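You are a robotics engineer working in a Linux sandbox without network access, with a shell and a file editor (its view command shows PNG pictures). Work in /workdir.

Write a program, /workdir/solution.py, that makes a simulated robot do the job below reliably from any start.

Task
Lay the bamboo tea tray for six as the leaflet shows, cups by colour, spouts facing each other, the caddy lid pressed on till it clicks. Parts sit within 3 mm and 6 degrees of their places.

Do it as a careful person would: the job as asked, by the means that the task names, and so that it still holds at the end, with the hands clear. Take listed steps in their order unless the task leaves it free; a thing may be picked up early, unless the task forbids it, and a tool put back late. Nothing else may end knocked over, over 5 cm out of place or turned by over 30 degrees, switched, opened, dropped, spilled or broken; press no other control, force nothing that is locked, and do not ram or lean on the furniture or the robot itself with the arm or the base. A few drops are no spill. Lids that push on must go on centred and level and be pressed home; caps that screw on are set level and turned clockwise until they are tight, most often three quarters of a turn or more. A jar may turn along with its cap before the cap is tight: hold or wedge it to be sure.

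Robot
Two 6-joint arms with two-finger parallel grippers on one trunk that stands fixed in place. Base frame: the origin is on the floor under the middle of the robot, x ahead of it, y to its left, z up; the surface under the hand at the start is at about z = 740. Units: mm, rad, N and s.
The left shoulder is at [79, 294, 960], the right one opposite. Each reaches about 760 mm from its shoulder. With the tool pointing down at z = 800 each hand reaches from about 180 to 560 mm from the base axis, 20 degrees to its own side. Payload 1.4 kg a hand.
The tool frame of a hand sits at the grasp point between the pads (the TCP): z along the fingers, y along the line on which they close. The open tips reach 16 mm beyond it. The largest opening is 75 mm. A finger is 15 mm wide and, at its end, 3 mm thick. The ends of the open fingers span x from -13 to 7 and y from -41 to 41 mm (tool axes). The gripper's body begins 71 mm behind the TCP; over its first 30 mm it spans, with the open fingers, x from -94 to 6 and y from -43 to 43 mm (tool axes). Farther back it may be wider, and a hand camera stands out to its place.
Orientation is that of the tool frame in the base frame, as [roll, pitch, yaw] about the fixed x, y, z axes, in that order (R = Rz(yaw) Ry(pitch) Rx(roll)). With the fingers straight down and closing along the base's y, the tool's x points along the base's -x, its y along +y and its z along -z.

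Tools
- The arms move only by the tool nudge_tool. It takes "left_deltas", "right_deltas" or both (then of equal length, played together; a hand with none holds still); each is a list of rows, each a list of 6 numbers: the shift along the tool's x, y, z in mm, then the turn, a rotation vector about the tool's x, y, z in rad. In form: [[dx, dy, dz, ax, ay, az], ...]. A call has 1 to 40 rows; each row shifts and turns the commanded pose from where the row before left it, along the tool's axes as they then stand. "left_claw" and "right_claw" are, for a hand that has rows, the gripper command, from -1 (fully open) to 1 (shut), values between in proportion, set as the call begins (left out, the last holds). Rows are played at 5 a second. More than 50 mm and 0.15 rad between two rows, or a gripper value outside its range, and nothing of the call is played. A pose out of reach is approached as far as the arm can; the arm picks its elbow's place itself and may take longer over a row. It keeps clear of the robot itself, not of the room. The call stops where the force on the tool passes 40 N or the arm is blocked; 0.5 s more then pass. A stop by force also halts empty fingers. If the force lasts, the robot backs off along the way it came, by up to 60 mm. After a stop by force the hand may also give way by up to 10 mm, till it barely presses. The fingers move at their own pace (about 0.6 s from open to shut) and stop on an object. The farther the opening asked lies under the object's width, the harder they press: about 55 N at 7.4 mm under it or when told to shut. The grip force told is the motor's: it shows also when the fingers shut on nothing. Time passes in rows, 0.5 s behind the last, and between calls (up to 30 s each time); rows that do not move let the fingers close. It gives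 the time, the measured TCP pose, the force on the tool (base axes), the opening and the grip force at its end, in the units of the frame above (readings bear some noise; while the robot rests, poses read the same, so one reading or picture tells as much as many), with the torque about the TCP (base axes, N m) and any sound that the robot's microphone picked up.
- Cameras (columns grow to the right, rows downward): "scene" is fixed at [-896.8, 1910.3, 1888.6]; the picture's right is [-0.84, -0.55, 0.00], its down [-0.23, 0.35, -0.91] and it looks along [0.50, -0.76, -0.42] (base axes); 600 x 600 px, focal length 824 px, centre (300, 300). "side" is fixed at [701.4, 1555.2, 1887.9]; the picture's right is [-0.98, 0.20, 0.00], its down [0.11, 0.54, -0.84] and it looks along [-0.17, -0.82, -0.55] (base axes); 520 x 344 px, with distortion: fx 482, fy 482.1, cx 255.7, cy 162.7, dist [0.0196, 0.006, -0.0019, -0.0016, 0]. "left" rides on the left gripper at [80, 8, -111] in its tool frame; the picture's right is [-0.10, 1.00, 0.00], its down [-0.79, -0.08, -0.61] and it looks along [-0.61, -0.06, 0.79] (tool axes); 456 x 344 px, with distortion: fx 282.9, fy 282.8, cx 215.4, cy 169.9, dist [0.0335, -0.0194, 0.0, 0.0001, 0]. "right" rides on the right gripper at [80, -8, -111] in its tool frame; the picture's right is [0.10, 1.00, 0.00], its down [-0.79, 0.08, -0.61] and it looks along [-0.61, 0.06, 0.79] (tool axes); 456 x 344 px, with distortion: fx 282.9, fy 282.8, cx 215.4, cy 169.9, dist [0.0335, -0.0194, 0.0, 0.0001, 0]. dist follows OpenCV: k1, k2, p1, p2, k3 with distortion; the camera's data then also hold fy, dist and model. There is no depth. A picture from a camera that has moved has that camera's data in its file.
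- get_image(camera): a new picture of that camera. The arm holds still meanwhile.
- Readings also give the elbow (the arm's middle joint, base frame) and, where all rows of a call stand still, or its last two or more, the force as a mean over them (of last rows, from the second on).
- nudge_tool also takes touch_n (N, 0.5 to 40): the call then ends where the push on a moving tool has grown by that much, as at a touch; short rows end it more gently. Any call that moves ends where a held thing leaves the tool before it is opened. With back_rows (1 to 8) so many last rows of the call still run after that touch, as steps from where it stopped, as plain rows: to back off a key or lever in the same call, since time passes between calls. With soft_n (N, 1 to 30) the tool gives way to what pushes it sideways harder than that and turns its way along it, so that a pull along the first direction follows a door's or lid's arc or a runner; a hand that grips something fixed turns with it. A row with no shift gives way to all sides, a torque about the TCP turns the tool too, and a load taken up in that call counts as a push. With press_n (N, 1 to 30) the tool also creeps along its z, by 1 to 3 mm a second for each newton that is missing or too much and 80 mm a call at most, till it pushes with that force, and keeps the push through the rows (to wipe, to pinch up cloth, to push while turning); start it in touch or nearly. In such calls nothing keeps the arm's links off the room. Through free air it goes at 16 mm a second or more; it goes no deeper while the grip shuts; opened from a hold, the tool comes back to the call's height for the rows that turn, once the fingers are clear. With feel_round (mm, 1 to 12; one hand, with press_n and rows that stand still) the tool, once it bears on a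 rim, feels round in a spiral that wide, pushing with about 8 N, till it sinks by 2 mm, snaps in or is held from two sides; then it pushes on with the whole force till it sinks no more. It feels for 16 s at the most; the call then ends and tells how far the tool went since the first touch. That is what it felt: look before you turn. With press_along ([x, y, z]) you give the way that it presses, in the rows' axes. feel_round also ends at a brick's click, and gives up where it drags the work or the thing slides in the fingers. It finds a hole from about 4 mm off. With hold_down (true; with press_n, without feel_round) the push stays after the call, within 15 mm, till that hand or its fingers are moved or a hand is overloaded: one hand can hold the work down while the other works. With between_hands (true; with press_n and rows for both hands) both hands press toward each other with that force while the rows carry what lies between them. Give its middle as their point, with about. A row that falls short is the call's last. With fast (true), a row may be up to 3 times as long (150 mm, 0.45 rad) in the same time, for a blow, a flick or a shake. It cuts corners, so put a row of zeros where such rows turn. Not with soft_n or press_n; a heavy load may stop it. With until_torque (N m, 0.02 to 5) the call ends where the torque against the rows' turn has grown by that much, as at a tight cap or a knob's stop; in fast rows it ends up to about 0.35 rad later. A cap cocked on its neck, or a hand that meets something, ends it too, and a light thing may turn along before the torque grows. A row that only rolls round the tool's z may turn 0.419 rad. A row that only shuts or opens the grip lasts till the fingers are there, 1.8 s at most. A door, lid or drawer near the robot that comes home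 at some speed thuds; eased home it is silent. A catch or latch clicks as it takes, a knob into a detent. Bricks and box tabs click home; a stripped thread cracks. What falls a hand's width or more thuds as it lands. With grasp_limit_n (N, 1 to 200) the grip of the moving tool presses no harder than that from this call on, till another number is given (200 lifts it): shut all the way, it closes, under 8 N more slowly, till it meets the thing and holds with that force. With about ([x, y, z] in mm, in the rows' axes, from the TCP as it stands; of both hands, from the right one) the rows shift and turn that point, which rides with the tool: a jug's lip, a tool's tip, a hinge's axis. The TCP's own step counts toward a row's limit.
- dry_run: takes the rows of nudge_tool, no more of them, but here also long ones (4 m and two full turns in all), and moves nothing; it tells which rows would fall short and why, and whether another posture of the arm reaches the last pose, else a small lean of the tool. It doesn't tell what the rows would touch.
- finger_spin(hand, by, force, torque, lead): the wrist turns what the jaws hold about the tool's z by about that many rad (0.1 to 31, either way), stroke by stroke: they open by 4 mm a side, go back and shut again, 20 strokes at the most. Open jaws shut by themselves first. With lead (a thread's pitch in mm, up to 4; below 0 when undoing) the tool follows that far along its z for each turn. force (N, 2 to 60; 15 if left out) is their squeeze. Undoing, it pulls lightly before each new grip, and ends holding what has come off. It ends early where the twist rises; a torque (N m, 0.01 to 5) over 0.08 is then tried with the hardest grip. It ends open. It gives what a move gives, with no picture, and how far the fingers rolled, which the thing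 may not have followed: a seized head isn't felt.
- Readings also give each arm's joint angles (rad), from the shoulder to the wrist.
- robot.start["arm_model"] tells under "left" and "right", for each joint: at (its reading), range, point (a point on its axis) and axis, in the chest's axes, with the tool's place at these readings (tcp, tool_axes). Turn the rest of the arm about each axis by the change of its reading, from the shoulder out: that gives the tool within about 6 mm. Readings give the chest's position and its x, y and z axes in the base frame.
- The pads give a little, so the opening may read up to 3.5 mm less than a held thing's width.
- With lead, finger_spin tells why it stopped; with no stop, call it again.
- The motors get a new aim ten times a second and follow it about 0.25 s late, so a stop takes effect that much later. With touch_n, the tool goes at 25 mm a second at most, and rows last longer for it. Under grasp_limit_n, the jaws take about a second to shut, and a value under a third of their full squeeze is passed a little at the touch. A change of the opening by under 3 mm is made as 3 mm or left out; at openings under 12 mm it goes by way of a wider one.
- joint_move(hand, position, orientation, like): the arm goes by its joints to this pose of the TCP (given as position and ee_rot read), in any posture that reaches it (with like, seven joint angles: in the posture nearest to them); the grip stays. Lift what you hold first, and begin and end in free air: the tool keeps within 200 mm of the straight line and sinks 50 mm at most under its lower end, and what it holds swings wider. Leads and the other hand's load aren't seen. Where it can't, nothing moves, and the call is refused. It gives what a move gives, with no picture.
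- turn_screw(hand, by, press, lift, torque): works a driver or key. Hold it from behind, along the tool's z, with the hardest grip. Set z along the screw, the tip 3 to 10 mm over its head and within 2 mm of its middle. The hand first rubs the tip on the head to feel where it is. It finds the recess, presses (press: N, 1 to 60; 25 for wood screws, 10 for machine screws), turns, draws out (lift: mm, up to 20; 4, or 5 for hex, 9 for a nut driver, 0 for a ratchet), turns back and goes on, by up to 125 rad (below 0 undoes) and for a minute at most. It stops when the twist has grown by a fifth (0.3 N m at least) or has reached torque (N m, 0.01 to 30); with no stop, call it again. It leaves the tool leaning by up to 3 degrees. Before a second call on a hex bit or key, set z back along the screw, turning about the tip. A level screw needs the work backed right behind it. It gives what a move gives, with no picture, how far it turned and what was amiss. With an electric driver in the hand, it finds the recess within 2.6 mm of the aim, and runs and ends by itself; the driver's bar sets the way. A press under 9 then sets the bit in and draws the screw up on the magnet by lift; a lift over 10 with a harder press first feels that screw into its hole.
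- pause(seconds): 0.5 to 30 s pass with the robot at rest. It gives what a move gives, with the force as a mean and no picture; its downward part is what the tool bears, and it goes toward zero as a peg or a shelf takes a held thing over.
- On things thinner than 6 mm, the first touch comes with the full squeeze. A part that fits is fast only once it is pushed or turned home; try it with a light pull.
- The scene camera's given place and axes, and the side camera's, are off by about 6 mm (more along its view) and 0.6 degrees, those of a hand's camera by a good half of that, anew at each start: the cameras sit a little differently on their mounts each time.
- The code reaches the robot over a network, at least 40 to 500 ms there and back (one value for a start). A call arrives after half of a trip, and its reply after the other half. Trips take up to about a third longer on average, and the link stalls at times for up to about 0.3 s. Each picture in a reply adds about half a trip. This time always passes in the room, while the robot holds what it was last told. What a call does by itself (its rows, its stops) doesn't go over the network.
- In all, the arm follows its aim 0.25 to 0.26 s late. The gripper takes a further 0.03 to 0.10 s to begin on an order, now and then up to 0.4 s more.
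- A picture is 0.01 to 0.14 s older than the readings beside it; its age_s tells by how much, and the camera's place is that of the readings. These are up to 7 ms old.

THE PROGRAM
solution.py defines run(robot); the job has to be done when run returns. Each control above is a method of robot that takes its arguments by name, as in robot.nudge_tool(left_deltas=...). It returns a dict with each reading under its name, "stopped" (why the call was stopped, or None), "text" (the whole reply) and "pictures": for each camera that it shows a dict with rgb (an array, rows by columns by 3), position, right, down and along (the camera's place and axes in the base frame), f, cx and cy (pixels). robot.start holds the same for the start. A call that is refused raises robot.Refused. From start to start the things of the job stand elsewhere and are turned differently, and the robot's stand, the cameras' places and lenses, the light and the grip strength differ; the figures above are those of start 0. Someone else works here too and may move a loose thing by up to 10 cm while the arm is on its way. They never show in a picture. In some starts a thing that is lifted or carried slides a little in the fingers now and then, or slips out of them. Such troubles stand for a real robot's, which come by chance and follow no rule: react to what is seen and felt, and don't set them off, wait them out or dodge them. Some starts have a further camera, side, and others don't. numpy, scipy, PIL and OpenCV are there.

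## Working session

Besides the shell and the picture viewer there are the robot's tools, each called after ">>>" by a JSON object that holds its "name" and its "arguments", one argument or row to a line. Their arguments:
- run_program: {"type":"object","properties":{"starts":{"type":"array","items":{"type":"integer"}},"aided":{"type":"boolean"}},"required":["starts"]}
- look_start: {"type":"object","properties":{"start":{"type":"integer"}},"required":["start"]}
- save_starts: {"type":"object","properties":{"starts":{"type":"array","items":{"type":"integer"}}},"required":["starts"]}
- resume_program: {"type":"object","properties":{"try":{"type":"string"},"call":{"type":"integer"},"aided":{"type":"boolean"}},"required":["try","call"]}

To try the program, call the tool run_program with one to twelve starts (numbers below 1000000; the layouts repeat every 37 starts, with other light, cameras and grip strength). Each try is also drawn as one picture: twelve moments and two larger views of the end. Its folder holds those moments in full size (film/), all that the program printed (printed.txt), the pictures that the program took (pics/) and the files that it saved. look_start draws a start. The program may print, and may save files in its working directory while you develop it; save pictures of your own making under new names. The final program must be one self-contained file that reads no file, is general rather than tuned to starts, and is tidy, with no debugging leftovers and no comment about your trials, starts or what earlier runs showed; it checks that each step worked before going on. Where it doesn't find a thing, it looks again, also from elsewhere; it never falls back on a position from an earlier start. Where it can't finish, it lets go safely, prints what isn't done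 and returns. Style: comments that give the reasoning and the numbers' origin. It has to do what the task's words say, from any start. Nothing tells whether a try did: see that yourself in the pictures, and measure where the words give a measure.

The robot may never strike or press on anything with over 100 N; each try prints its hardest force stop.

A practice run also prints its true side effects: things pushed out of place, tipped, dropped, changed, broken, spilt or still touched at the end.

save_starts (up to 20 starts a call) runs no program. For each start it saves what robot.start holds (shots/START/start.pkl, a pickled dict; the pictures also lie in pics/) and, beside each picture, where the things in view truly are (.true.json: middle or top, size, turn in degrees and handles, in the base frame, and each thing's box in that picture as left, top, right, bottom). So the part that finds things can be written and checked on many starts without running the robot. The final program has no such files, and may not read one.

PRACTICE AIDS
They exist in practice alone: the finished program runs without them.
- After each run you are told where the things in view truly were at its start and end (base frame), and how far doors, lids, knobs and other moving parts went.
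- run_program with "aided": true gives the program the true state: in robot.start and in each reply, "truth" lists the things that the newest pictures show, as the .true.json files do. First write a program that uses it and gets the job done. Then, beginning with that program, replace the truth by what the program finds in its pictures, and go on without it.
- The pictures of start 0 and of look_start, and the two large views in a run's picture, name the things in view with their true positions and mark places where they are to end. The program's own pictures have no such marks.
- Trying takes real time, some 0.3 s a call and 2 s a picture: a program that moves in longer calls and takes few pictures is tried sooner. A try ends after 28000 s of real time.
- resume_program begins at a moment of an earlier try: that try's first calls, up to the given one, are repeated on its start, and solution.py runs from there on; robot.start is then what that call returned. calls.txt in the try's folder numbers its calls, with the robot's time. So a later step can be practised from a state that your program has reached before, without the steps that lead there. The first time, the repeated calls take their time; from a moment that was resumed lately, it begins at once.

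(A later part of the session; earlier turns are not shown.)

```bash
cd /workdir && cat src/55_finding.py src/60_room.py
```

```text
# ---------------------------------------------------------------------------
# Finding parts: blobs of their colour are tried against their outline.
# ---------------------------------------------------------------------------

# Spreads of poses: of the tray and of a part as last seen, of a part known only to stand on a level
# surface, of one in the fingers or seen lying, of one just let go, and of one that may have fallen.
TRAY_SEEN = (1.5, 1.5, 0.1, 0.0005, 0.0005, 0.005)
SEEN = (1.5, 1.5, 0.3, 0.003, 0.003, 0.03)
ON_TABLE = (10, 10, 0.3, 0.003, 0.003, 0.2)
IN_HAND = LYING = (2, 2, 2, 0.03, 0.03, 0.05)
LET_GO = (3, 3, 3, 0.06, 0.06, 0.1)
ANY_WAY = (8, 8, 8, 0.2, 0.2, 0.2)
# The share of its outline that a picture bears out is above 0.5 for a thing that is there and below 0.3 if not.
SURE, PRESENT, ABSENT = 0.7, 0.42, 0.33


def borne_out(pictures, thing, scene):
    found, total = support(pictures, thing, scene)
    return found / max(total, 15)


def refit(pictures, thing, scene, spread, guesses, reaches=COARSE[1:], slacks=()):
    """Fit a thing by itself from several first guesses, and keep the result if the pictures bear it out.

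    The guesses are moves in its own frame, the likeliest first; a later one has to fit clearly better."""
    rest, error, best = thing.rest, thing.error, (-np.inf, 0, None, [])
    for guess in guesses:
        thing.put(rest @ small(error.value) @ guess, spread)
        for slack in slacks:
            slack.value = slack.mean.copy()
        fit(pictures, [thing], [thing.error, *slacks], reaches, scene)
        found, total = support(pictures, thing, scene)
        if merit(found, total) > best[0] + 0.04 * total:
            best = (merit(found, total), found / max(total, 15), thing.rest @ small(thing.error.value),
                    [slack.value for slack in slacks])
        if best[1] > SURE:
            break
    thing.rest, thing.error = (best[2], Unknown(error.spread)) if best[1] > PRESENT else (rest, error)
    for slack, value in zip(slacks, best[3]):
        slack.value = value if best[1] > PRESENT else slack.mean.copy()
    return best[1] > PRESENT


def refit_held(picture, part, scene):
    """A held part may have slid down in the fingers, or swung about their pads."""
    across, pads = inverse(part.rest)[:3, 1], (KINDS[part.name].tips + 5) * UP
    slides = [pose(rise * UP) for rise in (0, -3, 3, -6, 6, -10, -15)]
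    swings = [about(pads, sign * turn * across) for turn in (0.12, 0.25, 0.4, 0.55) for sign in (1, -1)]
    return refit([picture], part, scene, IN_HAND, slides + swings, COARSE[2:])


def tint_map(pictures, colour, xs, ys, height, room=None):
    """Over a level grid: the weighted sum of the pictures' likeness to a colour, and the sum of weights.

    Given the room, only what is seen against its table counts: leaflet and wall share colours with the parts."""
    tinted, weight = 0.0, 0.0
    for picture in pictures:
        pixels, visible, distance = picture.from_above(xs, ys, height)
        if room:
            eye, grid = picture.camera()[:3, 3], np.stack(np.broadcast_arrays(xs[:, None], ys, height), -1)
            visible &= room.inland(eye + (grid - eye) * (eye[2] - TABLE) / (eye[2] - height)) > 12
        share = visible * (300 / np.maximum(distance, 200)) ** 3
        tinted, weight = tinted + share * picture.tint(colour, pixels), weight + share
    return tinted, weight


def blobs(pictures, colour, discs, area, floor, room=None):
    """Places in the area (x from, x to, y from, y to) over which these discs (height, radius) show the colour.

    They come with a score up to 1, the best first."""
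    pitch, score = 3.0, 0.0
    xs, ys = np.arange(*area[:2], pitch, np.float32), np.arange(*area[2:], pitch, np.float32)
    for height, radius in discs:
        tinted, weight = tint_map(pictures, colour, xs, ys, floor + height, room)
        out = np.hypot(*np.mgrid[-15:16, -15:16]) * pitch / radius
        for region, sign in ((out < 0.9, 1), ((out > 1.15) & (out < 1.5), -1)):
            region = region / region.sum()
            score += sign * cv2.filter2D(tinted, -1, region) / (cv2.filter2D(weight, -1, region) + 0.03)
    score /= len(discs)
    peaks = np.argwhere((score == cv2.dilate(score, np.ones((9, 9)))) & (score > 0.15))
    peaks = sorted(peaks, key=lambda peak: -score[tuple(peak)])
    return [(score[row, column], upright([xs[row], ys[column], floor])) for row, column in peaks]


def tinted_share(pictures, thing, points_in, scene):
    """The mean likeness to the thing's colour over its visible points, as chosen by `points_in(picture)`."""
    tinted, count = 0.0, 0
    for picture in pictures:
        tool = picture.tool()
        seen = apply(inverse(picture.camera()) @ thing.pose(tool), points_in(picture))
        seen = seen[picture.shows(picture.project(seen)) & (seen[:, 2] > 30)]
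        seen = seen[picture.unhidden(seen, [other for other in scene if other is not thing], tool)]
        if len(seen):
            tinted += picture.tint(KINDS[thing.name].colour, picture.project(seen)).sum()
            count += len(seen)
    return tinted / max(count, 1)


def turn_to_fit(pictures, thing, scene, spread=ON_TABLE, floor=TABLE):
    """Turn a pot or pitcher about its axis until handle and spout lie on its colour and edges, and above the floor."""
    start, trials = thing.rest @ small(thing.error.value), []
    beads = thing.shape.beads[:, [0, 0, 1]] * [1, 0, 1]
    floor = min(floor, thing.shape.plain().lowest(thing.pose())) - 3
    for yaw in np.arange(0, 2 * math.pi, 0.1):
        thing.put(start @ upright(ORIGIN, yaw), spread)
        sunk = thing.shape.lowest(thing.pose()) < floor
        trials.append((-1 if sunk else tinted_share(pictures, thing, lambda _: beads, scene), yaw))
    peaks = [trial for i, trial in enumerate(trials) if trial[0] >= max(trials[i - 1], trials[(i + 1) % len(trials)])[0]]
    fits = []
    for yaw in [yaw for share, yaw in sorted(peaks, reverse=True)[:3] if share >= 0]:
        thing.put(start @ upright(ORIGIN, yaw), spread)
        fit(pictures, [thing], [thing.error], FINE, scene)
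        fits.append((merit(*support(pictures, thing, scene)), thing.rest @ small(thing.error.value)))
    thing.put(max(fits, key=lambda one: one[0])[1], spread)


def coloured_middle(kind):
    return UP * min(np.mean(kind.discs, axis=0)[0], kind.shape.height / 2)


def colour_share(pictures, thing, scene, scale=0.7):
    """How much of the area just inside the thing's outline has its colour, or just outside with a scale over 1."""
    middle = coloured_middle(KINDS[thing.name])
    return tinted_share(pictures, thing, lambda picture: middle + scale * (picture.outline(thing)[0] - middle), scene)


def best_views(pictures, thing, scene, count=4):
    """The nearest pictures that show the thing."""
    place = thing.pose()[:3, 3]
    pictures = sorted(pictures, key=lambda picture: np.linalg.norm(picture.camera()[:3, 3] - place))
    return list(itertools.islice((picture for picture in pictures if len(picture.outline(thing, scene)[0]) >= 12), count))


def try_out(pictures, name, guess, scene):
    """Fit a part of this kind near the guess; returns it and the pictures that show it best."""
    thing = Thing(name, KINDS[name].shape, guess, ON_TABLE)
    pictures = best_views(pictures, thing, scene)
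    if thing.shape.tubes:
        # Handle and spout pull a blob aside, and would mislead the fit while their direction is unknown.
        body, fits = Thing(name, thing.shape.plain()), []
        for shift in np.vstack([np.zeros(3), 8 * circle(4)]):
            body.put(shifted(guess, shift), ON_TABLE)
            fit(pictures, [body], [body.error], COARSE[2:], scene)
            fits.append((merit(*support(pictures, body, scene)), body.pose()))
        score, thing.rest = max(fits, key=lambda one: one[0])
        if score > 0:
            turn_to_fit(pictures, thing, scene)
    else:
        fit(pictures, [thing], [thing.error], COARSE[2:], scene)
    thing.put(thing.pose(), ON_TABLE)
    return thing, pictures


def overlap(a, b):
    return flat_distance(a.pose(), b.pose()) < 0.8 * (a.shape.radius + b.shape.radius)


def find_parts(pictures, wanted, room):
    """Parts of the wanted kinds (name: how many) that stand on the table and are not yet known.

    Guesses are taken in the order of their merit, and each edge in a picture counts for one thing only."""
    scene, standing = room.things, room.standing()
    trials, parts = [], []
    for name, count in wanted.items():
        guesses = [guess for _, guess in blobs(pictures, KINDS[name].colour, KINDS[name].discs, room.area(), TABLE)
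                   if room.bears(guess) and all(flat_distance(guess, thing.pose()) > 25 for thing in standing)]
        # Other kinds of the same colour take up some of the best places.
        rivals = sum(kind.count for other, kind in KINDS.items() if other != name and kind.colour == KINDS[name].colour)
        trials += [try_out(pictures, name, guess, scene) for guess in guesses[:count + rivals + 2]]
    unclaimed = {picture: np.ones(picture.free.shape, np.float32) for picture in pictures}

    def claim(thing):
        for picture in pictures:
            pixels, shares = picture.bears_out(thing, scene + parts)
            for column, row in pixels[shares > 0.3].round().astype(int).tolist():
                cv2.circle(unclaimed[picture], (column, row), 3, 0, -1)

    def worth(thing, views):
        found = total = 0
        for picture in views:
            pixels, shares = picture.bears_out(thing, scene + parts)
            if len(shares):
                found += shares @ picture.colours(pixels[None], unclaimed[picture]).ravel().clip(0, 1)
                total += len(shares)
        return merit(found * min(1.0, colour_share(views, thing, scene + parts) / 0.4), total)

    for thing in standing:
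        claim(thing)
    queue = [(worth(*trial), trial) for trial in trials]
    while queue:
        queue.sort(key=lambda entry: entry[0])
        _, (thing, views) = queue.pop()
        if (sum(part.name == thing.name for part in parts) == wanted[thing.name]
                or any(overlap(thing, other) for other in standing + parts)):
            continue
        score = worth(thing, views)
        if queue and 4 < score < queue[-1][0]:
            queue.append((score, (thing, views)))
        elif score > 4:
            parts.append(thing)
            claim(thing)
    return parts


def sightings(pictures, name, room, area):
    """Points at any height where the pictures show this kind's colour and no known thing accounts for it.

    They come with a score up to 1, the best first."""
    kind, found = KINDS[name], []
    discs = [(0, np.mean(kind.discs, axis=0)[1])]
    for height in (8, 20, 32, 45, 60, 75):
        for score, place in blobs(pictures, kind.colour, discs, area, TABLE + height, room):
            for thing in room.standing():
                columns = thing.shape.columns(thing.pose())
                if (np.hypot(*(columns[:, :2] - place[:2, 3]).T) < columns[:, 3] + discs[0][1] / 2).any():
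                    # A part may have come to rest on another, but seldom does.
                    score *= 0 if (KINDS[thing.name].colour if thing.name in KINDS else "walnut") == kind.colour else 0.6
            if score > 0.15 and room.inland(place[:3, 3]) > -5:
                found.append((score, place[:3, 3]))
    best = []
    for score, point in sorted(found, key=lambda one: -one[0]):
        if all(np.linalg.norm((point - other)[:2]) > 30 for _, other in best):
            best.append((score, point))
    return best


def resting_poses(kind, point, room):
    """Poses in which a part may have come to rest with its coloured middle at this point, or straight under it."""
    floor = room.floor_under(point)
    poses = [pose(point, rot([0, 0, 2 * math.pi * step / steps]) @ rot([0, lean, 0])) @ pose(-coloured_middle(kind))
             for lean, steps in ((0, 1), (1.5, 24), (0.3, 6), (0.8, 12), (math.pi, 1), (2.3, 12)) for step in range(steps)]
    on_floor = [shifted(there, (floor - kind.shape.plain().lowest(there)) * UP) for there in poses]
    return on_floor + poses if room.top_under(point, kind.shape.radius) > floor else on_floor


def slid_onto_colour(pictures, kind, there):
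    """Slide a pose level to where the part's colour best fills its outline and ends there.

    Returns that contrast and the pose. This finds a part from much farther off than its edges do."""
    shifts, ways = np.mgrid[-24:25:3, -24:25:3, :1].reshape(3, -1).T, circle(24)
    middle, sums = coloured_middle(kind), np.zeros((2, 2, len(shifts)))
    body = np.vstack([r * ways + z * UP for r, z in kind.shape.profile if z < 2 * middle[2] + 1])
    for picture in pictures:
        view = inverse(picture.camera())
        corners = picture.project(apply(view @ there, body)) - picture.project(apply(view @ there, middle))
        # In each direction the outline lies at the nearest of the lines that touch it from outside.
        border = ways[:, :2] * ((corners @ ways.T[:2]).max(0) / np.maximum(ways @ ways.T, 0.01)).min(1)[:, None]
        centres = picture.project(apply(view, apply(there, middle) + shifts))
        for side, scales in enumerate(((0.5, 0.85), (1.15, 1.4))):
            pixels = centres[:, None] + np.vstack([scale * border for scale in scales])
            seen = picture.shows(pixels)
            sums[side] += (seen * picture.tint(kind.colour, pixels)).sum(1), seen.sum(1)
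    inside, outside = sums[:, 0] / (sums[:, 1] + 10)
    return (inside - outside).max(), shifted(there, shifts[(inside - outside).argmax()])


def plausible(pictures, name, there):
    """The tray's dark rim can pass for the brush's handle, but it has no gold ferrule."""
    axis = apply(there, np.outer(np.arange(31, 53, 3), UP))  # seen from above, the ferrule hides the axis below it
    views = ((picture, picture.project(apply(inverse(picture.camera()), axis))) for picture in pictures)
    return name != "brush" or any((one.shows(pixels) * one.tint("gold", pixels)).max() > 0.5 for one, pixels in views)


def locate(pictures, thing, room):
    """Fit a part to pictures from several sides: where it was thought to be, or else in any pose near that.

    Returns the evidence for it: the share of its outline that is borne out, and more if its colour ends there."""
    kind, scene, slacks, there = KINDS[thing.name], room.things, [picture.slack for picture in pictures], thing.pose()
    for slack in slacks:  # where few known things are in view, the pictures are a little at odds
        slack.mean, slack.spread = slack.value.copy(), np.array([1e-4] * 6 + [1.2, 1.2, 0.8])
    refit(pictures, thing, scene, LET_GO, [pose()], COARSE[2:], slacks)
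    if borne_out(pictures, thing, scene) < 0.6 or not plausible(pictures, thing.name, thing.pose()):
        # Handle and spout would mislead the fit while their direction is unknown.
        body = Thing(thing.name, kind.shape.plain(), thing.pose())
        guesses = [thing.pose(), slid_onto_colour(pictures, kind, there)[1]]
        guesses += [shifted(there, -drop * UP) for drop in (5, 10, 20, 40)
                    if kind.shape.lowest(there) - drop > room.floor_under(there[:3, 3]) - 10]
        x, y, _ = apply(there, coloured_middle(kind))
        for _, point in sightings(pictures, thing.name, room, (x - 130, x + 130, y - 130, y + 130))[:3]:
            slid = [slid_onto_colour(pictures, kind, guess) for guess in resting_poses(kind, point, room)]
            # The caddy's lid has the same outline either way up, and is likelier to be upright.
            slid.sort(key=lambda one: 0.03 * lean_of(one[1]) - one[0])
            guesses += [guess for _, guess in slid if plausible(pictures, thing.name, guess)][:12]
        guesses = [inverse(body.pose()) @ guess for guess in guesses if plausible(pictures, thing.name, guess)]
        if not refit(pictures, body, scene, ANY_WAY, guesses, COARSE, slacks):
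            return 0.0
        # A fit that is nearly right may still have caught a wrong edge here and there.
        middle = coloured_middle(kind)
        refit(pictures, body, scene, LET_GO, [pose()] + [pose(rise * UP) for rise in (5, -5)]
              + [about(middle, 0.25 * way) for way in circle(4)], COARSE[2:], slacks)
        thing.move(body.pose(), LET_GO)
    if kind.shape.tubes:
        turn_to_fit(pictures, thing, scene, LET_GO, room.floor_under(thing.pose()[:3, 3]))
    # The rim of a disc that lies upside down passes for that of an upright one, only lower than it could lie.
    sunk = room.floor_under(thing.pose()[:3, 3]) - thing.pose()[2, 3]
    if sunk > 3.5 and kind.shape.height < kind.shape.radius and not room.at_recess(thing.pose()[:3, 3]):
        flip = pose(sunk * UP) @ about(kind.shape.middle, [math.pi, 0, 0])
        refit(pictures, thing, scene, LYING, [flip], COARSE[2:], slacks)
    contrast = colour_share(pictures, thing, scene) - colour_share(pictures, thing, scene, 1.3)
    found, total = support(pictures, thing, scene)
    possible = room.holds_up(thing) and plausible(pictures, thing.name, thing.pose())
    return (found / max(total, 1) + 0.5 * max(contrast, 0)) * min(total / 50, 1) * possible


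# ---------------------------------------------------------------------------
# The room: what stands where, and how far a hand keeps from it.
# ---------------------------------------------------------------------------

# Spheres (x, y, z, radius) in the tool frame round the gripper's body, wrist and camera, with some mm to spare.
HAND_BALLS = np.array([(x, y, -86, 19) for x in (-80, -56, -32, -8) for y in (-29, 0, 29)]
                      + [(-44, 0, -135, 56), (-44, 0, -185, 50), (35, 0, -111, 14)]
                      + [(80, y, -111, 23) for y in (-8, 8)], float)
HAND_MIDDLE = np.array([20.0, 0.0, -90.0])  # all of the hand lies within 130 mm of this
MOTOR_AHEAD, MOTOR_RADIUS = 65.0, 45.0  # a motor stands out from the wrist in the arm's plane, whatever the roll


class Room:
    FAR = 830.0  # no hand reaches a thing beyond this x
    WALL = 18.0  # the wall stands this far beyond the table's right end
    ORGANISER = 60.0  # height of the box at the left
    LEAFLET = 212.0  # half its width; it leans back by 45 degrees
    TRUNK = 30.0  # the robot's own front, above its platform
    ARM_BASES = np.array([(60, 300, 1015, 72), (60, -300, 1015, 72)], float)
    OTHER_ARM = 290.0  # the parked arm keeps beyond this distance from the middle

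    def __init__(self, tray):
        self.tray = tray
        holder = Thing("holder", HOLDER, pose([*Tray.HOLDER, Tray.DECK]), (0.01,) * 6, tray=tray)
        self.things = [tray, holder]
        self.mishaps = []  # (arm, tool's pose, weight) where something has not worked

    def measure(self, pictures):
        """Find the table's edges, the organiser and the leaflet by their colours."""
        pitch = 4.0
        xs, ys = np.arange(100, 960, pitch, np.float32), np.arange(-760, 700, pitch, np.float32)

        def shares(colour):
            tinted, weight = tint_map(pictures, colour, xs, ys, TABLE)
            return np.float32((tinted + 0.0005) / (weight + 0.001))

        grey, wood, bamboo = shares("grey") - 0.5, shares("table"), shares("bamboo")
        middle, beside = (xs > 280) & (xs < 640), ys > self.tray.pose()[1, 3] + 220
        self.right = ys[np.cumsum(grey[middle].sum(0)[ys < -350]).argmax()] + pitch / 2
        self.near = xs[np.cumsum(grey[:, abs(ys) < 350].sum(1)[xs < 400]).argmax()] + pitch / 2
        self.left = ys[beside][np.cumsum((wood - bamboo)[middle].sum(0)[beside]).argmax()]
        # The leaflet's foot is a white strip with bare table before and beside it.
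        grey[(xs < self.near + 40)[:, None] | (ys < self.right + 8)] = -0.5
        grid = np.stack(np.meshgrid(np.arange(-24, 25), np.arange(-64, 65), [0], indexing="ij"), -1)[:, :, 0] * pitch
        trials = []
        for yaw in np.arange(-0.36, 0.37, 0.03):
            x, y, _ = np.abs(grid @ rot([0, 0, yaw]) - [10, 0, 0]).T
            strip = (x < 10) & (y < self.LEAFLET)
            template = np.float32(2 * strip) - ((x < 22) & (y < self.LEAFLET + 30) & ((grid @ rot([0, 0, yaw])).T[0] < 20))
            _, score, _, (column, row) = cv2.minMaxLoc(cv2.matchTemplate(grey, template.T, cv2.TM_CCORR))
            trials.append((score, upright([xs[row + 24], ys[column + 64], TABLE], yaw)))
        self.leaflet = max(trials, key=lambda trial: trial[0])[1]

    def standing(self):
        return [thing for thing in self.things[1:] if not thing.hand]

    def named(self, name):
        return [thing for thing in self.things if thing.name == name]

    def area(self):
        return self.near - 40, self.FAR, self.right - 40, self.left + 40

    def floor_under(self, point):
        return TABLE + Tray.DECK * (self.beside_tray(point) < 0)

    def at_recess(self, point):
        place = apply(inverse(self.tray.pose()), point)
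        return any(math.dist(place[:2], recess[:2]) < 20 for recess in Tray.RECESSES)

    def top_under(self, point, radius=0.0):
        columns = self.columns()
        under = np.hypot(*(columns[:, :2] - point[:2]).T) < columns[:, 3] + radius
        return columns[under, 2].max(initial=self.floor_under(point))

    def beside_tray(self, points):
        """How far these points are outside the tray's outline; below zero within it."""
        return (np.abs(apply(inverse(self.tray.pose()), points)[..., :2]) - Tray.HALF).max(-1)

    def inland(self, points):
        """How far these points are from the table's edges, the organiser and the leaflet; below zero beyond them."""
        (x, y, _), (behind, across, _) = points.T, apply(inverse(self.leaflet), points).T
        leaflet = np.maximum(-behind, np.abs(across) - self.LEAFLET)
        return np.min([x - self.near, self.FAR - x, y - self.right, self.left - y, leaflet], axis=0).T

    def bears(self, place, margin=0.0):
        """Whether there is table under this pose, or the tray's deck if it is at that height, with a margin."""
        point = place[:3, 3]
        if point[2] > TABLE + Tray.FLOOR / 2:
            return self.beside_tray(point) < -margin
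        return min(self.inland(point), self.beside_tray(point)) > margin

    def holds_up(self, thing):
        """Whether a thing could rest in its pose: over the table, and touching it or something else."""
        there = thing.pose()
        return (self.inland(apply(there, thing.shape.middle)) > 2
                and self.gaps(thing.shape.balls(there), self.columns(but=[thing])).min() < 5)

    def settle(self, thing, there, spread):
        """Note where a thing stands; over the tray it goes along with that."""
        thing.move(there, spread, tray=self.tray if self.beside_tray(apply(there, thing.shape.middle)) < 0 else None)

    def columns(self, but=(), berth=0.0):
        """Upright cylinders (x, y, top, radius) round all that stands about, wider by `berth` for loose things."""
        return np.vstack([self.ARM_BASES] + [thing.shape.columns(thing.pose()) + [0, 0, 0, 0 if thing.tray else berth]
                                             for thing in self.standing() if thing not in but])

    def gaps(self, balls, columns, low=0):
        """Each sphere's distance from all else; the first `low` ones may come right down to the table or the deck."""
        x, y, z, radius = balls.T
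        under = z - radius - TABLE
        columns = columns[np.hypot(*(columns[:, :2] - balls[0, :2]).T) < 260]
        apart = np.hypot(x[:, None] - columns[:, 0], y[:, None] - columns[:, 1]) - radius[:, None] - columns[:, 3]
        things = np.maximum(apart, under[:, None] + TABLE - columns[:, 2]).min(1, initial=np.inf)
        beside_tray = self.beside_tray(balls[:, :3]) - radius
        over_deck = beside_tray + 2 * radius < -Tray.RIM_WIDTH
        may_sink = (np.arange(len(balls)) < low) & (under > np.where(over_deck, Tray.DECK, 0) - 1)
        tray = np.where(may_sink & over_deck, np.inf, np.maximum(beside_tray, under - Tray.RIM))
        behind, across, _ = apply(inverse(self.leaflet), balls[:, :3]).T
        leaflet = np.maximum((z - TABLE - behind) / math.sqrt(2), np.abs(across) - self.LEAFLET) - radius
        robot = np.minimum((np.abs(balls[:, :3]) - PLATFORM).max(1), x - self.TRUNK) - radius
        return np.min([things, tray, leaflet, robot, np.where(may_sink, np.inf, under),
                       y - radius - self.right + self.WALL,
                       np.maximum(self.left - y - radius, under - self.ORGANISER)], axis=0)

    def clearance(self, arm, tool, width, columns, low=False, held=None):
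        """How far the hand, with what it holds, keeps from all else; if `low`, the fingers may be at the table."""
        fingers = finger_balls(round(width))
        balls = np.vstack([fingers, HAND_BALLS])
        balls[:, :3] = apply(tool, balls[:, :3])
        wrist, fingers_way = apply(tool, WRIST_IN_TOOL), tool[:3, 2]
        outward = (wrist - arm.base) * [1, 1, 0]
        ahead = UP * (fingers_way @ outward) - outward * fingers_way[2]
        balls = np.vstack([balls, [*wrist + MOTOR_AHEAD * ahead / np.linalg.norm(ahead), MOTOR_RADIUS]]
                          + ([held.shape.balls(held.pose(tool))] if held else []))
        gaps = self.gaps(balls, columns, len(fingers) if low else 0)
        return np.minimum(gaps, arm.sign * balls[:, 1] - balls[:, 3] + self.OTHER_ARM).min()

    def misgivings(self, arm, tool):
        """The cost of going where this arm has had a mishap, the higher if it is in the same heading."""
        return sum(weight * (2.5 if math.cos(heading_of(tool) - heading_of(other)) > 0.9 else 1)
                   for whose, other, weight in self.mishaps if whose is arm and flat_distance(tool, other) < 60)


@functools.lru_cache
def finger_balls(width):
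    return Fingers(width).balls()
```

```bash
cd /workdir && cat src/65_planning.py
```

```text
# ---------------------------------------------------------------------------
# Planning: which arm holds a part how, so that it can both take it and set it down.
# ---------------------------------------------------------------------------

# The jaws stay level, so the tilt at which a standing part is taken is the one at which it is set down.
# The farthest parts leave few steep tilts between the arm's reach and the camera's meeting the table.
TILTS = np.array([-0.3, -0.15, 0, 0.1, 0.2, 0.3, 0.4, 0.5, 0.6, 0.68, 0.75, 0.8, *np.arange(0.84, 1.12, 0.03), 1.2])
HEADINGS = np.arange(48) * 2 * math.pi / 48  # counted from the part's own x
PLAY = 7.0  # room between each open finger and the part
HOVER = 45.0  # least height above a grasp from which the part is looked at
APPROACH = 15.0  # height above a seat's mouth at which a part is set straight
SAFE_LEVEL = TABLE + 125  # for the TCP: the tips are above the brush, and so above anything moved unseen
AWKWARD = 4.0  # above this cost, setting the part down on the way is considered
DEAD_END = 100.0  # the cost of a spot from which no way leads on
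FALLEN = 0.3  # a part that leans more is taken across its axis and stood up
ON_SIDE, LAYING = 1.55, 15.0  # the lean at which a part is laid on its side, and the cost of having to do that

# `grasp` is the tool's pose for taking the part and `heading` its heading for setting it down:
# in its seat, or else on `spot`, where it may be let go leaning ahead by `lean`.
Move = namedtuple("Move", "cost arm grasp heading spot lean", defaults=(None, None, None, None, 0.0))


def cheapest(moves):
    return min(moves, key=lambda move: move.cost, default=Move(np.inf))


def opening_for(kind):
    return min(OPENING, kind.width + 2 * PLAY)


def hover_for(kind):
    return max(HOVER, kind.shape.height - kind.tips + 15)


def grasp_pose(kind, there, heading, tilt):
    """The tool's pose for holding a part that stands `there`, with its axis through the middle of the pads."""
    ahead = np.interp(tilt, [-0.3, 0, 0.35], [-4, 1, 7])
    height = 16.6 * math.cos(tilt) + 5 * abs(math.sin(tilt)) - 5  # over the pads' middle, 5 above the fingertips
    middle = apply(there, UP * (kind.tips + 5)) + UP * height
    return tool_pose(middle - [ahead * math.cos(heading), ahead * math.sin(heading), 0], heading, tilt)


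def grip_on(part):
    """The tool's pose in the frame of the part that it holds."""
    return inverse(part.pose(np.eye(4)))


def holding(part, there, heading, lean=0.0):
    """The tool's pose that has the held part standing `there`, or tipped ahead by `lean` and resting on that level."""
    grip = grip_on(part)
    tool = upright(there[:3, 3], heading - heading_of(grip)) @ grip
    if lean:
        tool = about(apply(there, part.shape.middle), lean * tool[:3, 1]) @ tool
        tool = shifted(tool, (there[2, 3] - part.shape.lowest(part.pose(tool))) * UP)
    return tool


def obstacles(room, part, there, with_tubes=True):
    """What the hand has to keep clear of when it holds the part in this pose."""
    columns = room.columns(but=[part])
    # What the part sits in lies right under the fingertips by design.
    columns = columns[np.hypot(*(columns[:, :2] - there[:2, 3]).T) > 8]
    own = part.shape.columns(there)
    return np.vstack([columns, own[own[:, 3] < 7]]) if with_tubes and part.shape.tubes else columns


def sight_past_platform(eye, point):
    """By how much the line of sight to a point passes before the platform's edge."""
    return point[0] + (eye[0] - point[0]) * max(PLATFORM[2] - point[2], 0) / (eye[2] - point[2]) - PLATFORM[0]


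def tool_cost(room, arm, tool, kind, columns, depth=0.0):
    """How awkward it is to hold a part from this pose, `depth` down in a seat; infinite if it can't be done."""
    q = arm.joints(inverse(arm.footing()) @ tool)
    spare = min((q - JOINT_LOW).min(), (JOINT_HIGH - q).min())
    if spare < 0.02 or not arm.reaches(shifted(tool, max(hover_for(kind), depth + APPROACH) * UP)):
        return np.inf
    widths = [opening_for(kind)] + [arm.width] * bool(arm.holds)
    gap = min(room.clearance(arm, tool, width, columns, low=True) for width in widths)
    hidden = max(0, 20 - sight_past_platform(apply(tool, arm.told_mount[:3, 3]) + HOVER * UP, tool[:3, 3]))
    # A tilted camera sees the table badly; a nearly straight elbow and a turned wrist steer badly.
    return (3 * (tilt_of(tool) - 0.1) ** 2 + (hidden / 20) ** 2 + 0.25 * q[5] ** 2 + 0.5 * q[4] ** 2
            + 10 * max(0, 0.45 - spare) ** 2 + 12 / gap ** 1.5 + room.misgivings(arm, tool)) if gap > 1 else np.inf


def grasp_costs(room, arm, part, there, depth=0.0, with_tubes=True):
    """The cost of holding the part `there`, for each tilt and heading."""
    kind, columns, headings = KINDS[part.name], obstacles(room, part, there, with_tubes), HEADINGS + yaw_of(there)
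    costs = np.array([[tool_cost(room, arm, grasp_pose(kind, there, heading, tilt), kind, columns, depth)
                       for heading in headings] for tilt in TILTS])
    # The fingers meet a part that leans toward one of them at different heights.
    return costs + 30 * (there[1, 2] * np.cos(headings) - there[0, 2] * np.sin(headings)) ** 2


def held_costs(room, part, there, depth=0.0, lean=0.0):
    """The same for a part that stays in the fingers as it is now, so that only the heading is free."""
    columns = obstacles(room, part, there, with_tubes=False)
    costs = [tool_cost(room, part.hand, holding(part, there, heading, lean), KINDS[part.name], columns, depth)
             for heading in HEADINGS + yaw_of(there)]
    return np.tile(costs, (len(TILTS), 1))


def best_move(arm, part, pick_costs, put_costs, there):
    """The cheapest pair of grasps for bringing the part `there`; one with a spout is held alike at both ends."""
    if part.shape.tubes:
        i, j = np.unravel_index((pick_costs + put_costs).argmin(), pick_costs.shape)
        k = j
    else:
        i = (pick_costs.min(1) + put_costs.min(1)).argmin()
        j, k = pick_costs[i].argmin(), put_costs[i].argmin()
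    grasp = grasp_pose(KINDS[part.name], part.pose(), HEADINGS[j] + yaw_of(part.pose()), TILTS[i])
    return Move(pick_costs[i, j] + put_costs[i, k], arm, grasp, HEADINGS[k] + yaw_of(there))


def free_spots(room, part, on_deck):
    """Bare places on the table, and if asked on the tray's deck, spread out, the roomiest first."""
    tray, columns = room.tray.pose(), room.columns(but=[part])
    grid = [upright([x, y, TABLE]) for x in range(220, 700, 20) for y in range(-420, 421, 20)]
    # The flat stretches of the deck between the recesses.
    grid += [upright(apply(tray, [x, y, Tray.DECK])) for x in (-46, 46) for y in (-56, 26) if on_deck]
    rooms = [((np.hypot(*(columns[:, :2] - spot[:2, 3]).T) - columns[:, 3]).min(), spot)
             for spot in grid if room.bears(spot, part.shape.radius + 15)]
    spots = []
    for free, spot in sorted(rooms, key=lambda entry: -entry[0]):
        if free > part.shape.extent + 8 and all(flat_distance(spot, other) > 70 for other in spots):
            spots.append(spot)
    return spots


def by_way_of_spot(room, part, spots, pick_costs, put_costs, lean):
    """The first leg of the cheapest way by a spot where the part is set down and taken anew, by either arm.

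    The costs are given for each arm. If no way leads on to the seat, any spot that can be reached is named."""
    ways = []
    for spot in spots:
        costs = {arm: grasp_costs(room, arm, part, spot, with_tubes=False) for arm in {*put_costs, *pick_costs}}
        down = {part.hand: held_costs(room, part, spot, lean=lean)} if part.hand else costs
        for turn in range(0, len(HEADINGS), 2) if part.shape.tubes else [0]:
            there = spot @ upright(ORIGIN, HEADINGS[turn])
            first = cheapest(best_move(arm, part, cost, np.roll(down[arm], -turn, axis=1), there)
                             for arm, cost in pick_costs.items())
            onward = cheapest(best_move(arm, part, np.roll(costs[arm], -turn, axis=1), cost, there)
                              for arm, cost in put_costs.items())
            ways.append(first._replace(cost=first.cost + min(onward.cost, DEAD_END) + 1, spot=there, lean=lean))
    return cheapest(ways)


def leans_for(shape):
    """The leans at which a part may be let go: those from which it rocks back onto its foot, and then on its side."""
    leans, (radii, heights) = np.arange(0, 1.56, 0.02), shape.profile.T
    middles = (np.outer(np.sin(leans), radii) + np.outer(np.cos(leans), shape.middle[2] - heights)).max(1)
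    limit = leans[(np.diff(middles, append=0) < 0).argmax()] - 0.14  # it falls over once its middle stops rising
    return [0.0] + [sign * lean for lean in (limit / 3, 2 * limit / 3, limit, ON_SIDE) for sign in (1, -1)]


def height_of(balls, tool):
    return (apply(tool, balls[:, :3])[:, 2] - balls[:, 3]).min()


@functools.cache
def grips_across(name):
    """The tool's poses in a part's frame for holding it across its axis, from any side and at any tilt.

    Each comes with how far the fingertips reach past the axis, and with the cost of standing the part up from it."""
    kind, grips = KINDS[name], []
    for lower, tilt in itertools.product((0, 10, 20), np.arange(-31, 32) / 10):
        pads = kind.tips + 5 - lower
        if lower and (pads < 15 or abs(2 * np.interp(pads, *kind.shape.outside.T[::-1]) - kind.width) > 5):
            continue
        reach = np.clip(pads - 6, 5, 11)
        grip = tool_pose(pads * UP, 0, tilt) @ pose([2, 0, reach - 16.6])
        for lean in leans_for(kind.shape):
            # Near the table, the gripper's body bounds the tilt one way and the camera the other.
            tipped = about(ORIGIN, [0, lean, 0])
            if -0.92 < tilt - lean < 1.05 and height_of(HAND_BALLS, tipped @ grip) > kind.shape.lowest(tipped) + 2:
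                cost = lower / 15 + 3 * (tilt - lean - 0.1) ** 2 + 4 * abs(lean) + LAYING * (abs(lean) == ON_SIDE)
                grips += [(upright(ORIGIN, heading) @ grip, reach, cost) for heading in HEADINGS]
                break
    return grips


def righting_move(room, arms, part, there, limit=np.inf):
    """A grasp for a part that has fallen over, from which the wrist can stand it up; it has to cost under `limit`.

    Where there is none, one is named for laying it down in a better direction."""
    kind, columns, floor = KINDS[part.name], obstacles(room, part, there), part.shape.lowest(there)
    best = Move(limit)
    for grip, reach, cost in grips_across(part.name):
        # The hand comes straight down, so the jaws' line may slope only by what their play allows.
        _, slope, down = there[2, :3] @ grip[:3, :3]
        if cost < best.cost and abs(slope) < 0.39 and down < -0.5:
            lift = max(0, floor + 1.5 - height_of(finger_balls(round(opening_for(kind))), there @ grip))
            tool, cost = shifted(there @ grip, lift * UP), cost + 12 * slope ** 2 + lift / 3
            # Lifted off the floor, the fingertips still have to pass the axis; that of an upturned part rises to them.
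            for arm in arms if reach - lift > (3 if there[2, 2] > -0.9 else -2) else []:
                best = cheapest([best, Move(cost + tool_cost(room, arm, tool, kind, columns), arm, tool)])
    return best if best.arm else Move(np.inf)


def laying_move(room, arms, part, spots, lean):
    """Where to lay the held part on its side so that it can be stood up from there, if that can be had."""
    best = Move(np.inf)
    moves = [Move(cost, part.hand, None, heading, spot, lean) for spot in spots
             for heading, cost in zip(HEADINGS[::2], held_costs(room, part, spot, lean=lean)[0, ::2]) if cost < np.inf]
    for move in sorted(moves, key=lambda move: move.cost)[:60]:
        lying = part.pose(holding(part, move.spot, move.heading, lean))
        onward = righting_move(room, arms, part, lying, min(LAYING, best.cost - move.cost))
        best = cheapest([best, move._replace(cost=move.cost + min(onward.cost, DEAD_END))])
    return best


def raised(arm, tool, level):
    """The pose straight above this one at the level, or as near to it as the arm reaches."""
    for rise in np.arange(level - tool[2, 3], 0, -10):
        if arm.reaches(shifted(tool, rise * UP)):
            return shifted(tool, rise * UP)
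    return tool


def route(room, arm, goal, width):
    """Joint readings for a way up, across and down to the goal that keeps 20 mm from everything if it can.

    A part is carried no higher than need be, and stays at that level over the goal for a look."""
    start, held, ways = arm.aim(), arm.holds, []
    columns, levels = room.columns(), SAFE_LEVEL + np.array([0, 25, 50])
    if held:
        columns = room.columns(berth=30)
        levels = TABLE + np.array([45, 60, 75, 90, 110, 130, 160]) + start[2, 3] - held.shape.lowest(held.pose(start))
    for level in [0] * (flat_distance(start, goal) < 30) + list(levels):
        ends = raised(arm, start, level), raised(arm, goal, level)
        first, last = (arm.reading_for(end) for end in ends)
        # An arch of the shoulder lifts the hand and draws it in, away from the wall and the leaflet.
        for arch in (0.0, 0.2, 0.4):
            def at(share):
                lift = arch * math.sin(math.pi * share) * np.array([0, -1, 0, 1, 0, 0])
                return np.clip(first + share * (last - first) + lift, JOINT_LOW - 0.1, JOINT_HIGH + 0.05)

            joints = np.array([at(share) for share in np.linspace(0, 1, 21)])
            tools = [arm.tool_at(q) for q in joints]
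            gaps = np.array([room.clearance(arm, tool, width, columns, held=held) for tool in tools])
            length = sum(max(np.linalg.norm(b[:3, 3] - a[:3, 3]), 320 * np.linalg.norm(turn_of(a[:3, :3].T @ b[:3, :3])))
                         for a, b in zip(tools, tools[1:]))
            # At over 0.07 rad a row the loaded shoulder lags behind the other joints, and the hand runs low.
            rows = max(length / 38, 20 * np.abs(np.diff(joints[:, 1])).max() / 0.07)
            climb = 2 * max(tool[2, 3] for tool in tools) - start[2, 3] - goal[2, 3]
            ways.append(((np.maximum(20 - gaps, 0) ** 2).sum() + 0.05 * length + (0.25 if held else 0.05) * climb,
                         tools, ends, [at(share) for share in paced(38 * rows, 38)]))
    _, tools, ends, across = min(ways, key=lambda way: way[0])
    columns = room.columns()
    if min(room.clearance(arm, tool, width, columns, held=held) for tool in tools[1:]) < -5:
        raise Trouble("there is no free way")
    up = arm.line(start, ends[0], 30) if ends[0] is not start else []
    down = arm.line(ends[1], goal, 30) if ends[1] is not goal and not held else []
    return up + across + down
```

```bash
cd /workdir && cat src/70_watching.py
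```

```text
# ---------------------------------------------------------------------------
# Keeping track: the first survey, a look before each step, and the search for what has gone.
# ---------------------------------------------------------------------------

# Views for the left arm (place, heading, tilt, opening), mirrored for the right one. The first show the
# tray from differing postures, the others the table beside it; shut fingers hide other strips than open ones.
SURVEY = [((300, 140, 965), -0.55, 0.05, 75), ((340, -30, 900), -0.25, 0.3, 75), ((440, 130, 920), -1.3, 0.1, 75),
          ((520, 190, 915), 0.9, 0.2, 13), ((480, 290, 920), 0.0, 0.25, 13), ((320, 320, 970), 0.0, 0.05, 13),
          ((310, 190, 960), 1.25, 0.0, 13), ((430, 370, 930), 0.0, 0.1, 75), ((250, 370, 950), 0.0, -0.1, 75)]
# Places whose wide views cover the table, in the order of a round.
ROUND = [(x, y * sign, TABLE) for sign in (1, -1) for x, y in
         ((300, 200), (300, 420), (480, 440), (650, 400), (620, 200), (450, 220), (450 + 150 * sign, 0))]
# Ways to look at a place, the best first: the hand's tilt, and by what factor it then stands farther off.
OUTLOOKS = (0.2, 1), (0, 1), (0.45, 1.1), (0.55, 1.45), (0.7, 1.8), (-0.25, 1)
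CLOSE, WIDE = 260.0, 370.0  # distances of the camera; even from close by the fingertips are above all things
# The arms work lower down than they were calibrated, where their model errs by some mm more.
AT_WORK = Picture.SLACK * [1, 1, 1, 1.5, 1.5, 1.5, 30, 15, 15]
FAILED, STOPPED = 0.8, 8.0  # weights of mishaps: a step that did not work, and a way on which the arm met something


def viewpoints(room, arm, place, distance):
    """Poses from which this hand sees a place from sides well apart, each with a rank (0 is best)."""
    bearing, columns, found = math.atan2(*(place - arm.base)[1::-1]), room.columns(), []
    # The line of sight passes short of the fingertips, or of what they hold.
    slant, distance = (0.24, distance + 60) if arm.holds else (0.44, distance)
    eye = distance * np.array([math.sin(slant), 0, -math.cos(slant)])
    for turn in (0, 0.8, -0.8, 0.4, -0.4, 1.2, -1.2, 1.6, -1.6):
        for rank, (tilt, farther) in enumerate(OUTLOOKS):
            frame = tool_pose(place, bearing + turn, tilt)
            tool = frame @ pose(farther * eye - arm.told_mount[:3, 3])
            if (all(abs(wrap(heading_of(tool) - heading_of(other))) > 0.6 for _, other in found)
                    and sight_past_platform(apply(frame, eye), place) > 5 and arm.reaches(tool)
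                    and room.misgivings(arm, tool) < STOPPED
                    and room.clearance(arm, tool, OPENING, columns, held=arm.holds) > 15):
                found.append((rank + 2 * bool(arm.holds), tool))
    return found


def take_bearings(picture, landmarks, scene):
    """Fit the hand's pose to things that are known, searching farther afield if they don't bear it out at first."""
    slack, start = picture.slack, picture.slack.value
    best = (0.0, start)
    for reaches in (COARSE[1:], (24, 20) + COARSE):
        slack.value = start.copy()
        fit([picture], landmarks, [slack], reaches, scene)
        found, total = np.sum([(0, 1)] + [support([picture], thing, scene) for thing in landmarks], axis=0)
        # The arm errs by under 9 mm; if it seems to be more, a thing has moved.
        if math.dist(picture.tool()[:3, 3], picture.arm.tool()[:3, 3]) < 9 and found / total > 1.1 * best[0]:
            best = (found / total, slack.value)
        if best[0] > 0.55:
            break
    slack.value = best[1]


class Watcher:
    """Knows where everything is, and moves the hands about among it."""

    def __init__(self, robot):
        self.robot, self.arms = robot, [Arm(robot, "left"), Arm(robot, "right")]
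        self.room = None
        self.lost = []  # parts that have gone and are yet to be searched for: their names and last places

    def picture(self, arm):
        """A stretched arm may still creep on after a move; the picture is then taken again."""
        eye = apply(arm.reading, arm.told_eye)
        for _ in range(4):
            data = self.robot.get_image(camera=arm.name)["pictures"][arm.name]
            if math.dist(data["position"], eye) < 1.3:
                break
            eye = data["position"]
            arm.take_reading(self.robot.pause(seconds=0.5), arm.q[0])
        return Picture(arm, data)

    def survey(self):
        """Calibrate both arms and find the tray and the parts; False if the pictures don't agree."""
        self.room, pictures, trays = None, [], []
        views = {arm: [self.picture(arm)] for arm in self.arms}
        self.arms[1].glide(self.arms[1].park)
        for arm in self.arms:
            for (x, y, z), heading, tilt, width in SURVEY:
                arm.glide(tool_pose([x, y * arm.sign, z], heading * arm.sign, tilt), claw=claw_for(width))
                views[arm].append(self.picture(arm))
            arm.glide(arm.park)
            calibrate_mount(arm, views[arm])
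            trays.append(calibrate_joints(arm, views[arm]))
            pictures += views[arm]
        if any(seen is None for seen in trays) or flat_distance(*trays) > 25:
            return False
        # Each arm's errors are bent until it sees the tray midway between the two findings.
        common = upright((trays[0][:3, 3] + trays[1][:3, 3]) / 2, yaw_of(blend(*trays, 0.5)))
        tray = Thing("tray", Tray())
        for arm, seen in zip(self.arms, trays):
            tray.put(seen, (0.1, 0.1, 0.1, 0.0005, 0.0005, 0.0005))
            offset = inverse(seen) @ common
            tray.error.mean = np.concatenate([offset[:3, 3], turn_of(offset[:3, :3])])
            fit(views[arm], [tray], [tray.error, arm.joint_error] + [one.slack for one in views[arm]], (6, 6, 4, 3))
            calibrate_colour(arm, views[arm], tray)
        tray.put(common, TRAY_SPREAD)
        self.room = Room(tray)
        self.adjust(pictures, FINE)
        # A tray that was moved meanwhile leaves some pictures at odds with the rest.
        if any(total > 100 and found < PRESENT * total for found, total in (support([one], tray) for one in pictures)):
            return False
        self.room.measure(pictures)
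        for _ in range(2):
            if self.find_missing(pictures):
                self.adjust(pictures, COARSE[2:])
        for thing in self.room.things:
            if not thing.tray:
                thing.put(thing.pose(), TRAY_SEEN if thing is tray else SEEN)
        self.lost = [(name, None) for name, count in self.missing().items() for _ in range(count)]
        return True

    def adjust(self, pictures, reaches):
        """Fit all things and both arms' errors to all pictures at once."""
        things = self.room.things
        unknowns = [thing.error for thing in things] + [picture.slack for picture in pictures]
        unknowns += [error for arm in self.arms for error in (arm.joint_error, arm.mount_error)]
        fit(pictures, things, unknowns, reaches, things, fingers=True)

    def missing(self):
        counts = {name: kind.count - len(self.room.named(name)) for name, kind in KINDS.items()}
        return {name: count for name, count in counts.items() if count}

    def brush_places(self):
        """Little of the brush differs from the table in colour, so it is looked for in its stand first."""
        return [shifted(stand.pose(), 5 * UP) for stand in self.room.named("brush stand") if "brush" in self.missing()]

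    def find_missing(self, pictures):
        """Add the missing parts that these pictures show standing on the table, and return them."""
        room, known = self.room, len(self.room.things)
        wanted = {name: count for name, count in self.missing().items() if name != "brush"}
        room.things += find_parts(pictures, wanted, room) if wanted else []
        for place in self.brush_places():
            brush = Thing("brush", BRUSH, place, (1.5, 1.5, 0.5, 0.04, 0.04, 0.1))
            views = best_views(pictures, brush, room.things)
            fit(views, [brush], [brush.error], FINE, room.things)
            if borne_out(views, brush, room.things) > 0.3:
                room.things.append(brush)
        return room.things[known:]

    def look(self, arm, focus=None, judging=True):
        """Take a picture and bring up to date where the hand is, how it holds its part, and all in view.

        Only the `focus` is followed if it has moved by more than a few mm. Other things are
        then put in doubt, unless not `judging` because an unknown thing may be hiding them."""
        picture, scene, tray, held = self.picture(arm), self.room.things, self.room.tray, arm.holds
        slack, verdicts = picture.slack, {}
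        slack.value, slack.spread = arm.local_error.copy(), AT_WORK
        if held:
            verdicts[held] = borne_out([picture], held, scene) > SURE or refit_held(picture, held, scene)
        in_view = [thing for thing in scene if not thing.hand and len(picture.outline(thing, scene)[0]) >= 12]
        take_bearings(picture, in_view, scene)
        if focus:
            spread = np.maximum(focus.error.spread, ON_TABLE if lean_of(focus.pose()) < FALLEN else 0)
            verdicts[focus] = refit([picture], focus, scene, spread, [pose()] + [pose(6 * way) for way in circle(4)])
        in_view = [thing for thing in in_view + [held] if thing and verdicts.get(thing, True)]
        before = {thing: thing.error.value.copy() for thing in in_view}
        fit([picture], in_view, [slack] + [thing.error for thing in in_view], FINE, scene)
        arm.local_error = slack.value
        for thing in in_view:
            found, total = support([picture], thing, scene)
            judged = judging and thing.name in KINDS and math.dist(picture.camera()[:3, 3], thing.pose()[:3, 3]) < 400
            if found < ABSENT * total:
                thing.error.value = before[thing]
            if ((judged or thing is tray) and thing.false_alarms < 3
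                    and total >= 40 and not ABSENT * total < found < PRESENT * total):
                verdicts.setdefault(thing, found > PRESENT * total)
        tray.doubted = not verdicts.pop(tray, not tray.doubted)
        for thing, there in verdicts.items():
            if not (thing.tray and tray.doubted):
                thing.doubted = not there
        return picture

    def check(self, arm, focus=None, base=None):
        """Look, and break off the step if something is not where it was.

        With a part in the hand, only that part, the tray and the `base` that it is to go on matter."""
        self.look(arm, focus)
        if arm.holds and arm.holds.doubted:
            arm.grip(0)
            self.went(arm, True)
        for thing in (arm.holds, self.room.tray, base) if arm.holds else self.room.things:
            if thing and thing.doubted:
                raise Trouble("the " + thing.name + " is not where it was")

    def travel(self, arm, goal, width=None):
        """Park the other arm and move this one to a pose, setting the opening of its empty fingers."""
        for other in self.arms:
            if other is not arm and flat_distance(other.tool(), other.park) > 25:
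                self.drive(other, other.park)
        self.drive(arm, goal, width)

    def drive(self, arm, goal, width=None):
        if flat_distance(arm.tool(), goal) > 60:
            arm.local_error = np.zeros(9)  # it held for the old posture only
        options = {} if width is None or arm.holds else {"claw": claw_for(width)}
        width = max(arm.width, width) if options else arm.width
        self.went(arm, arm.steer(route(self.room, arm, goal, width), **options), goal)

    def went(self, arm, completed, goal=None):
        """Check a move: that the part is still in the fingers, and that nothing stopped the arm."""
        part = arm.holds
        if part and not completed:
            arm.grip(0)  # gives empty fingers the time to shut
        if part and arm.width < KINDS[part.name].width / 3:
            there = part.pose()
            fall = max(part.shape.lowest(there) - self.room.top_under(there[:3, 3]), 0)
            self.room.settle(part, shifted(there, -fall * UP), LET_GO)
            arm.holds, part.doubted = None, True
            raise Trouble("the " + part.name + " slipped out of the fingers")
        if not completed:
            self.room.mishaps.append((arm, arm.tool() if goal is None else goal, STOPPED))
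            raise Trouble("the " + arm.name + " arm was stopped")

    def views_of(self, place, distance, count=1, judging=True):
        """Look at a place from up to so many sides, with the hand that sees it best."""
        place = np.maximum(place, [-np.inf, -np.inf, TABLE + 25])
        options = {arm: viewpoints(self.room, arm, place, distance)[:count] for arm in self.arms}
        arm = max(self.arms, key=lambda arm: (sum(10 - rank for rank, _ in options[arm]), arm.sign * place[1]))
        pictures = []
        for _, tool in options[arm]:
            with contextlib.suppress(Trouble):  # a view that can't be reached is done without
                self.travel(arm, tool, OPENING)
                pictures.append(self.look(arm, judging=judging))
        return pictures

    def relocate_tray(self):
        """Find the tray anew; what lies on it has gone along."""
        tray, before = self.room.tray, self.room.tray.pose()
        for offset in np.vstack([ORIGIN, 80 * circle(4)]):
            for picture in self.views_of(before[:3, 3] + offset, WIDE):
                picture.slack.value, picture.arm.local_error = np.zeros(9), np.zeros(9)
                guesses = [pose()] + [inverse(tray.pose()) @ guess for guess in tray_guesses(picture, 3)]
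                if refit([picture], tray, self.room.things, TRAY_SPREAD, guesses):
                    tray.false_alarms += flat_distance(before, tray.pose()) < 5
                    tray.doubted = False
                    return
        raise Trouble("the tray can't be found")

    def examine(self, part, follow=True):
        """Look at a part from three sides and note how it stands or lies; False if it isn't there."""
        room, known, before = self.room, self.room.things, part.pose()
        room.things = [thing for thing in known if thing is not part]
        pictures = self.views_of(apply(before, part.shape.middle), CLOSE, 3, judging=False)
        if room.tray.doubted:
            room.things = known
            raise Trouble("the tray is not where it was")
        evidence = locate(pictures, part, room) if pictures else 0.0
        there, spread = part.pose(), LYING
        moved = math.dist(there[:3, 3], before[:3, 3])
        # The leaflet's print can mimic over half of an outline, so a new place needs more evidence.
        if (evidence < (PRESENT if part in known and moved < 8 else 0.63)
                or any(math.dist(other.pose()[:3, 3], there[:3, 3]) < 8 for other in room.named(part.name))):
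            return False
        if follow and math.dist(apply(there, part.shape.middle), apply(before, part.shape.middle)) > 25:
            return self.examine(part, False)  # it was seen only from the side of the pictures
        for level in (TABLE, TABLE + Tray.FLOOR, TABLE + Tray.DECK):
            if abs(there[2, 3] - level) < 2.9 and lean_of(there) * part.shape.ball < 2.5:
                there, spread = upright([*apply(there, part.shape.middle)[:2], level], yaw_of(there)), SEEN
        room.settle(part, there, spread)
        room.things.append(part)
        part.doubted = False
        part.false_alarms += moved < 3
        return True

    def search(self, name, last_place=None):
        """Look for a missing part, round its last place first and then all over the table; True if it is found."""
        room, kind, pictures, tried = self.room, KINDS[name], [], []
        if name == "brush":
            for stand in room.named("brush stand"):  # it may have been moved along with that
                place = stand.pose()[:3, 3]
                if not self.examine(stand):
                    self.search(stand.name, place)
            if any(self.examine(Thing(name, BRUSH, place, LET_GO)) for place in self.brush_places()):
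                return True
        places = ROUND if last_place is None else [*last_place + 90 * circle(4), *ROUND]
        for number, place in enumerate(places, 1):
            pictures += self.views_of(place, WIDE)
            for score, point in sightings(pictures, name, room, room.area())[:5] if pictures else []:
                # Faint traces of the colour are followed up only when nothing better has turned up.
                if (score > 0.3 or number == len(places)) and all(math.dist(point[:2], one) > 30 for one in tried):
                    tried.append(point[:2])
                    if self.examine(Thing(name, kind.shape, resting_poses(kind, point, room)[0], LET_GO)):
                        return True
        return False

    def clear_doubts(self):
        """Find out about all that is in doubt, from the bottom up, and then search for what has gone."""
        room = self.room
        for _ in range(30):
            doubted = [thing for thing in room.standing() if thing.doubted]
            if room.tray.doubted:
                self.relocate_tray()
            elif doubted:
                part = min(doubted, key=lambda thing: thing.pose()[2, 3])
                last_place = part.pose()[:3, 3]
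                if not self.examine(part):
                    self.lost.append((part.name, last_place))
            elif self.lost:
                if self.lost[-1][0] in self.missing():
                    self.search(*self.lost[-1])
                self.lost.pop()
            else:
                return
```

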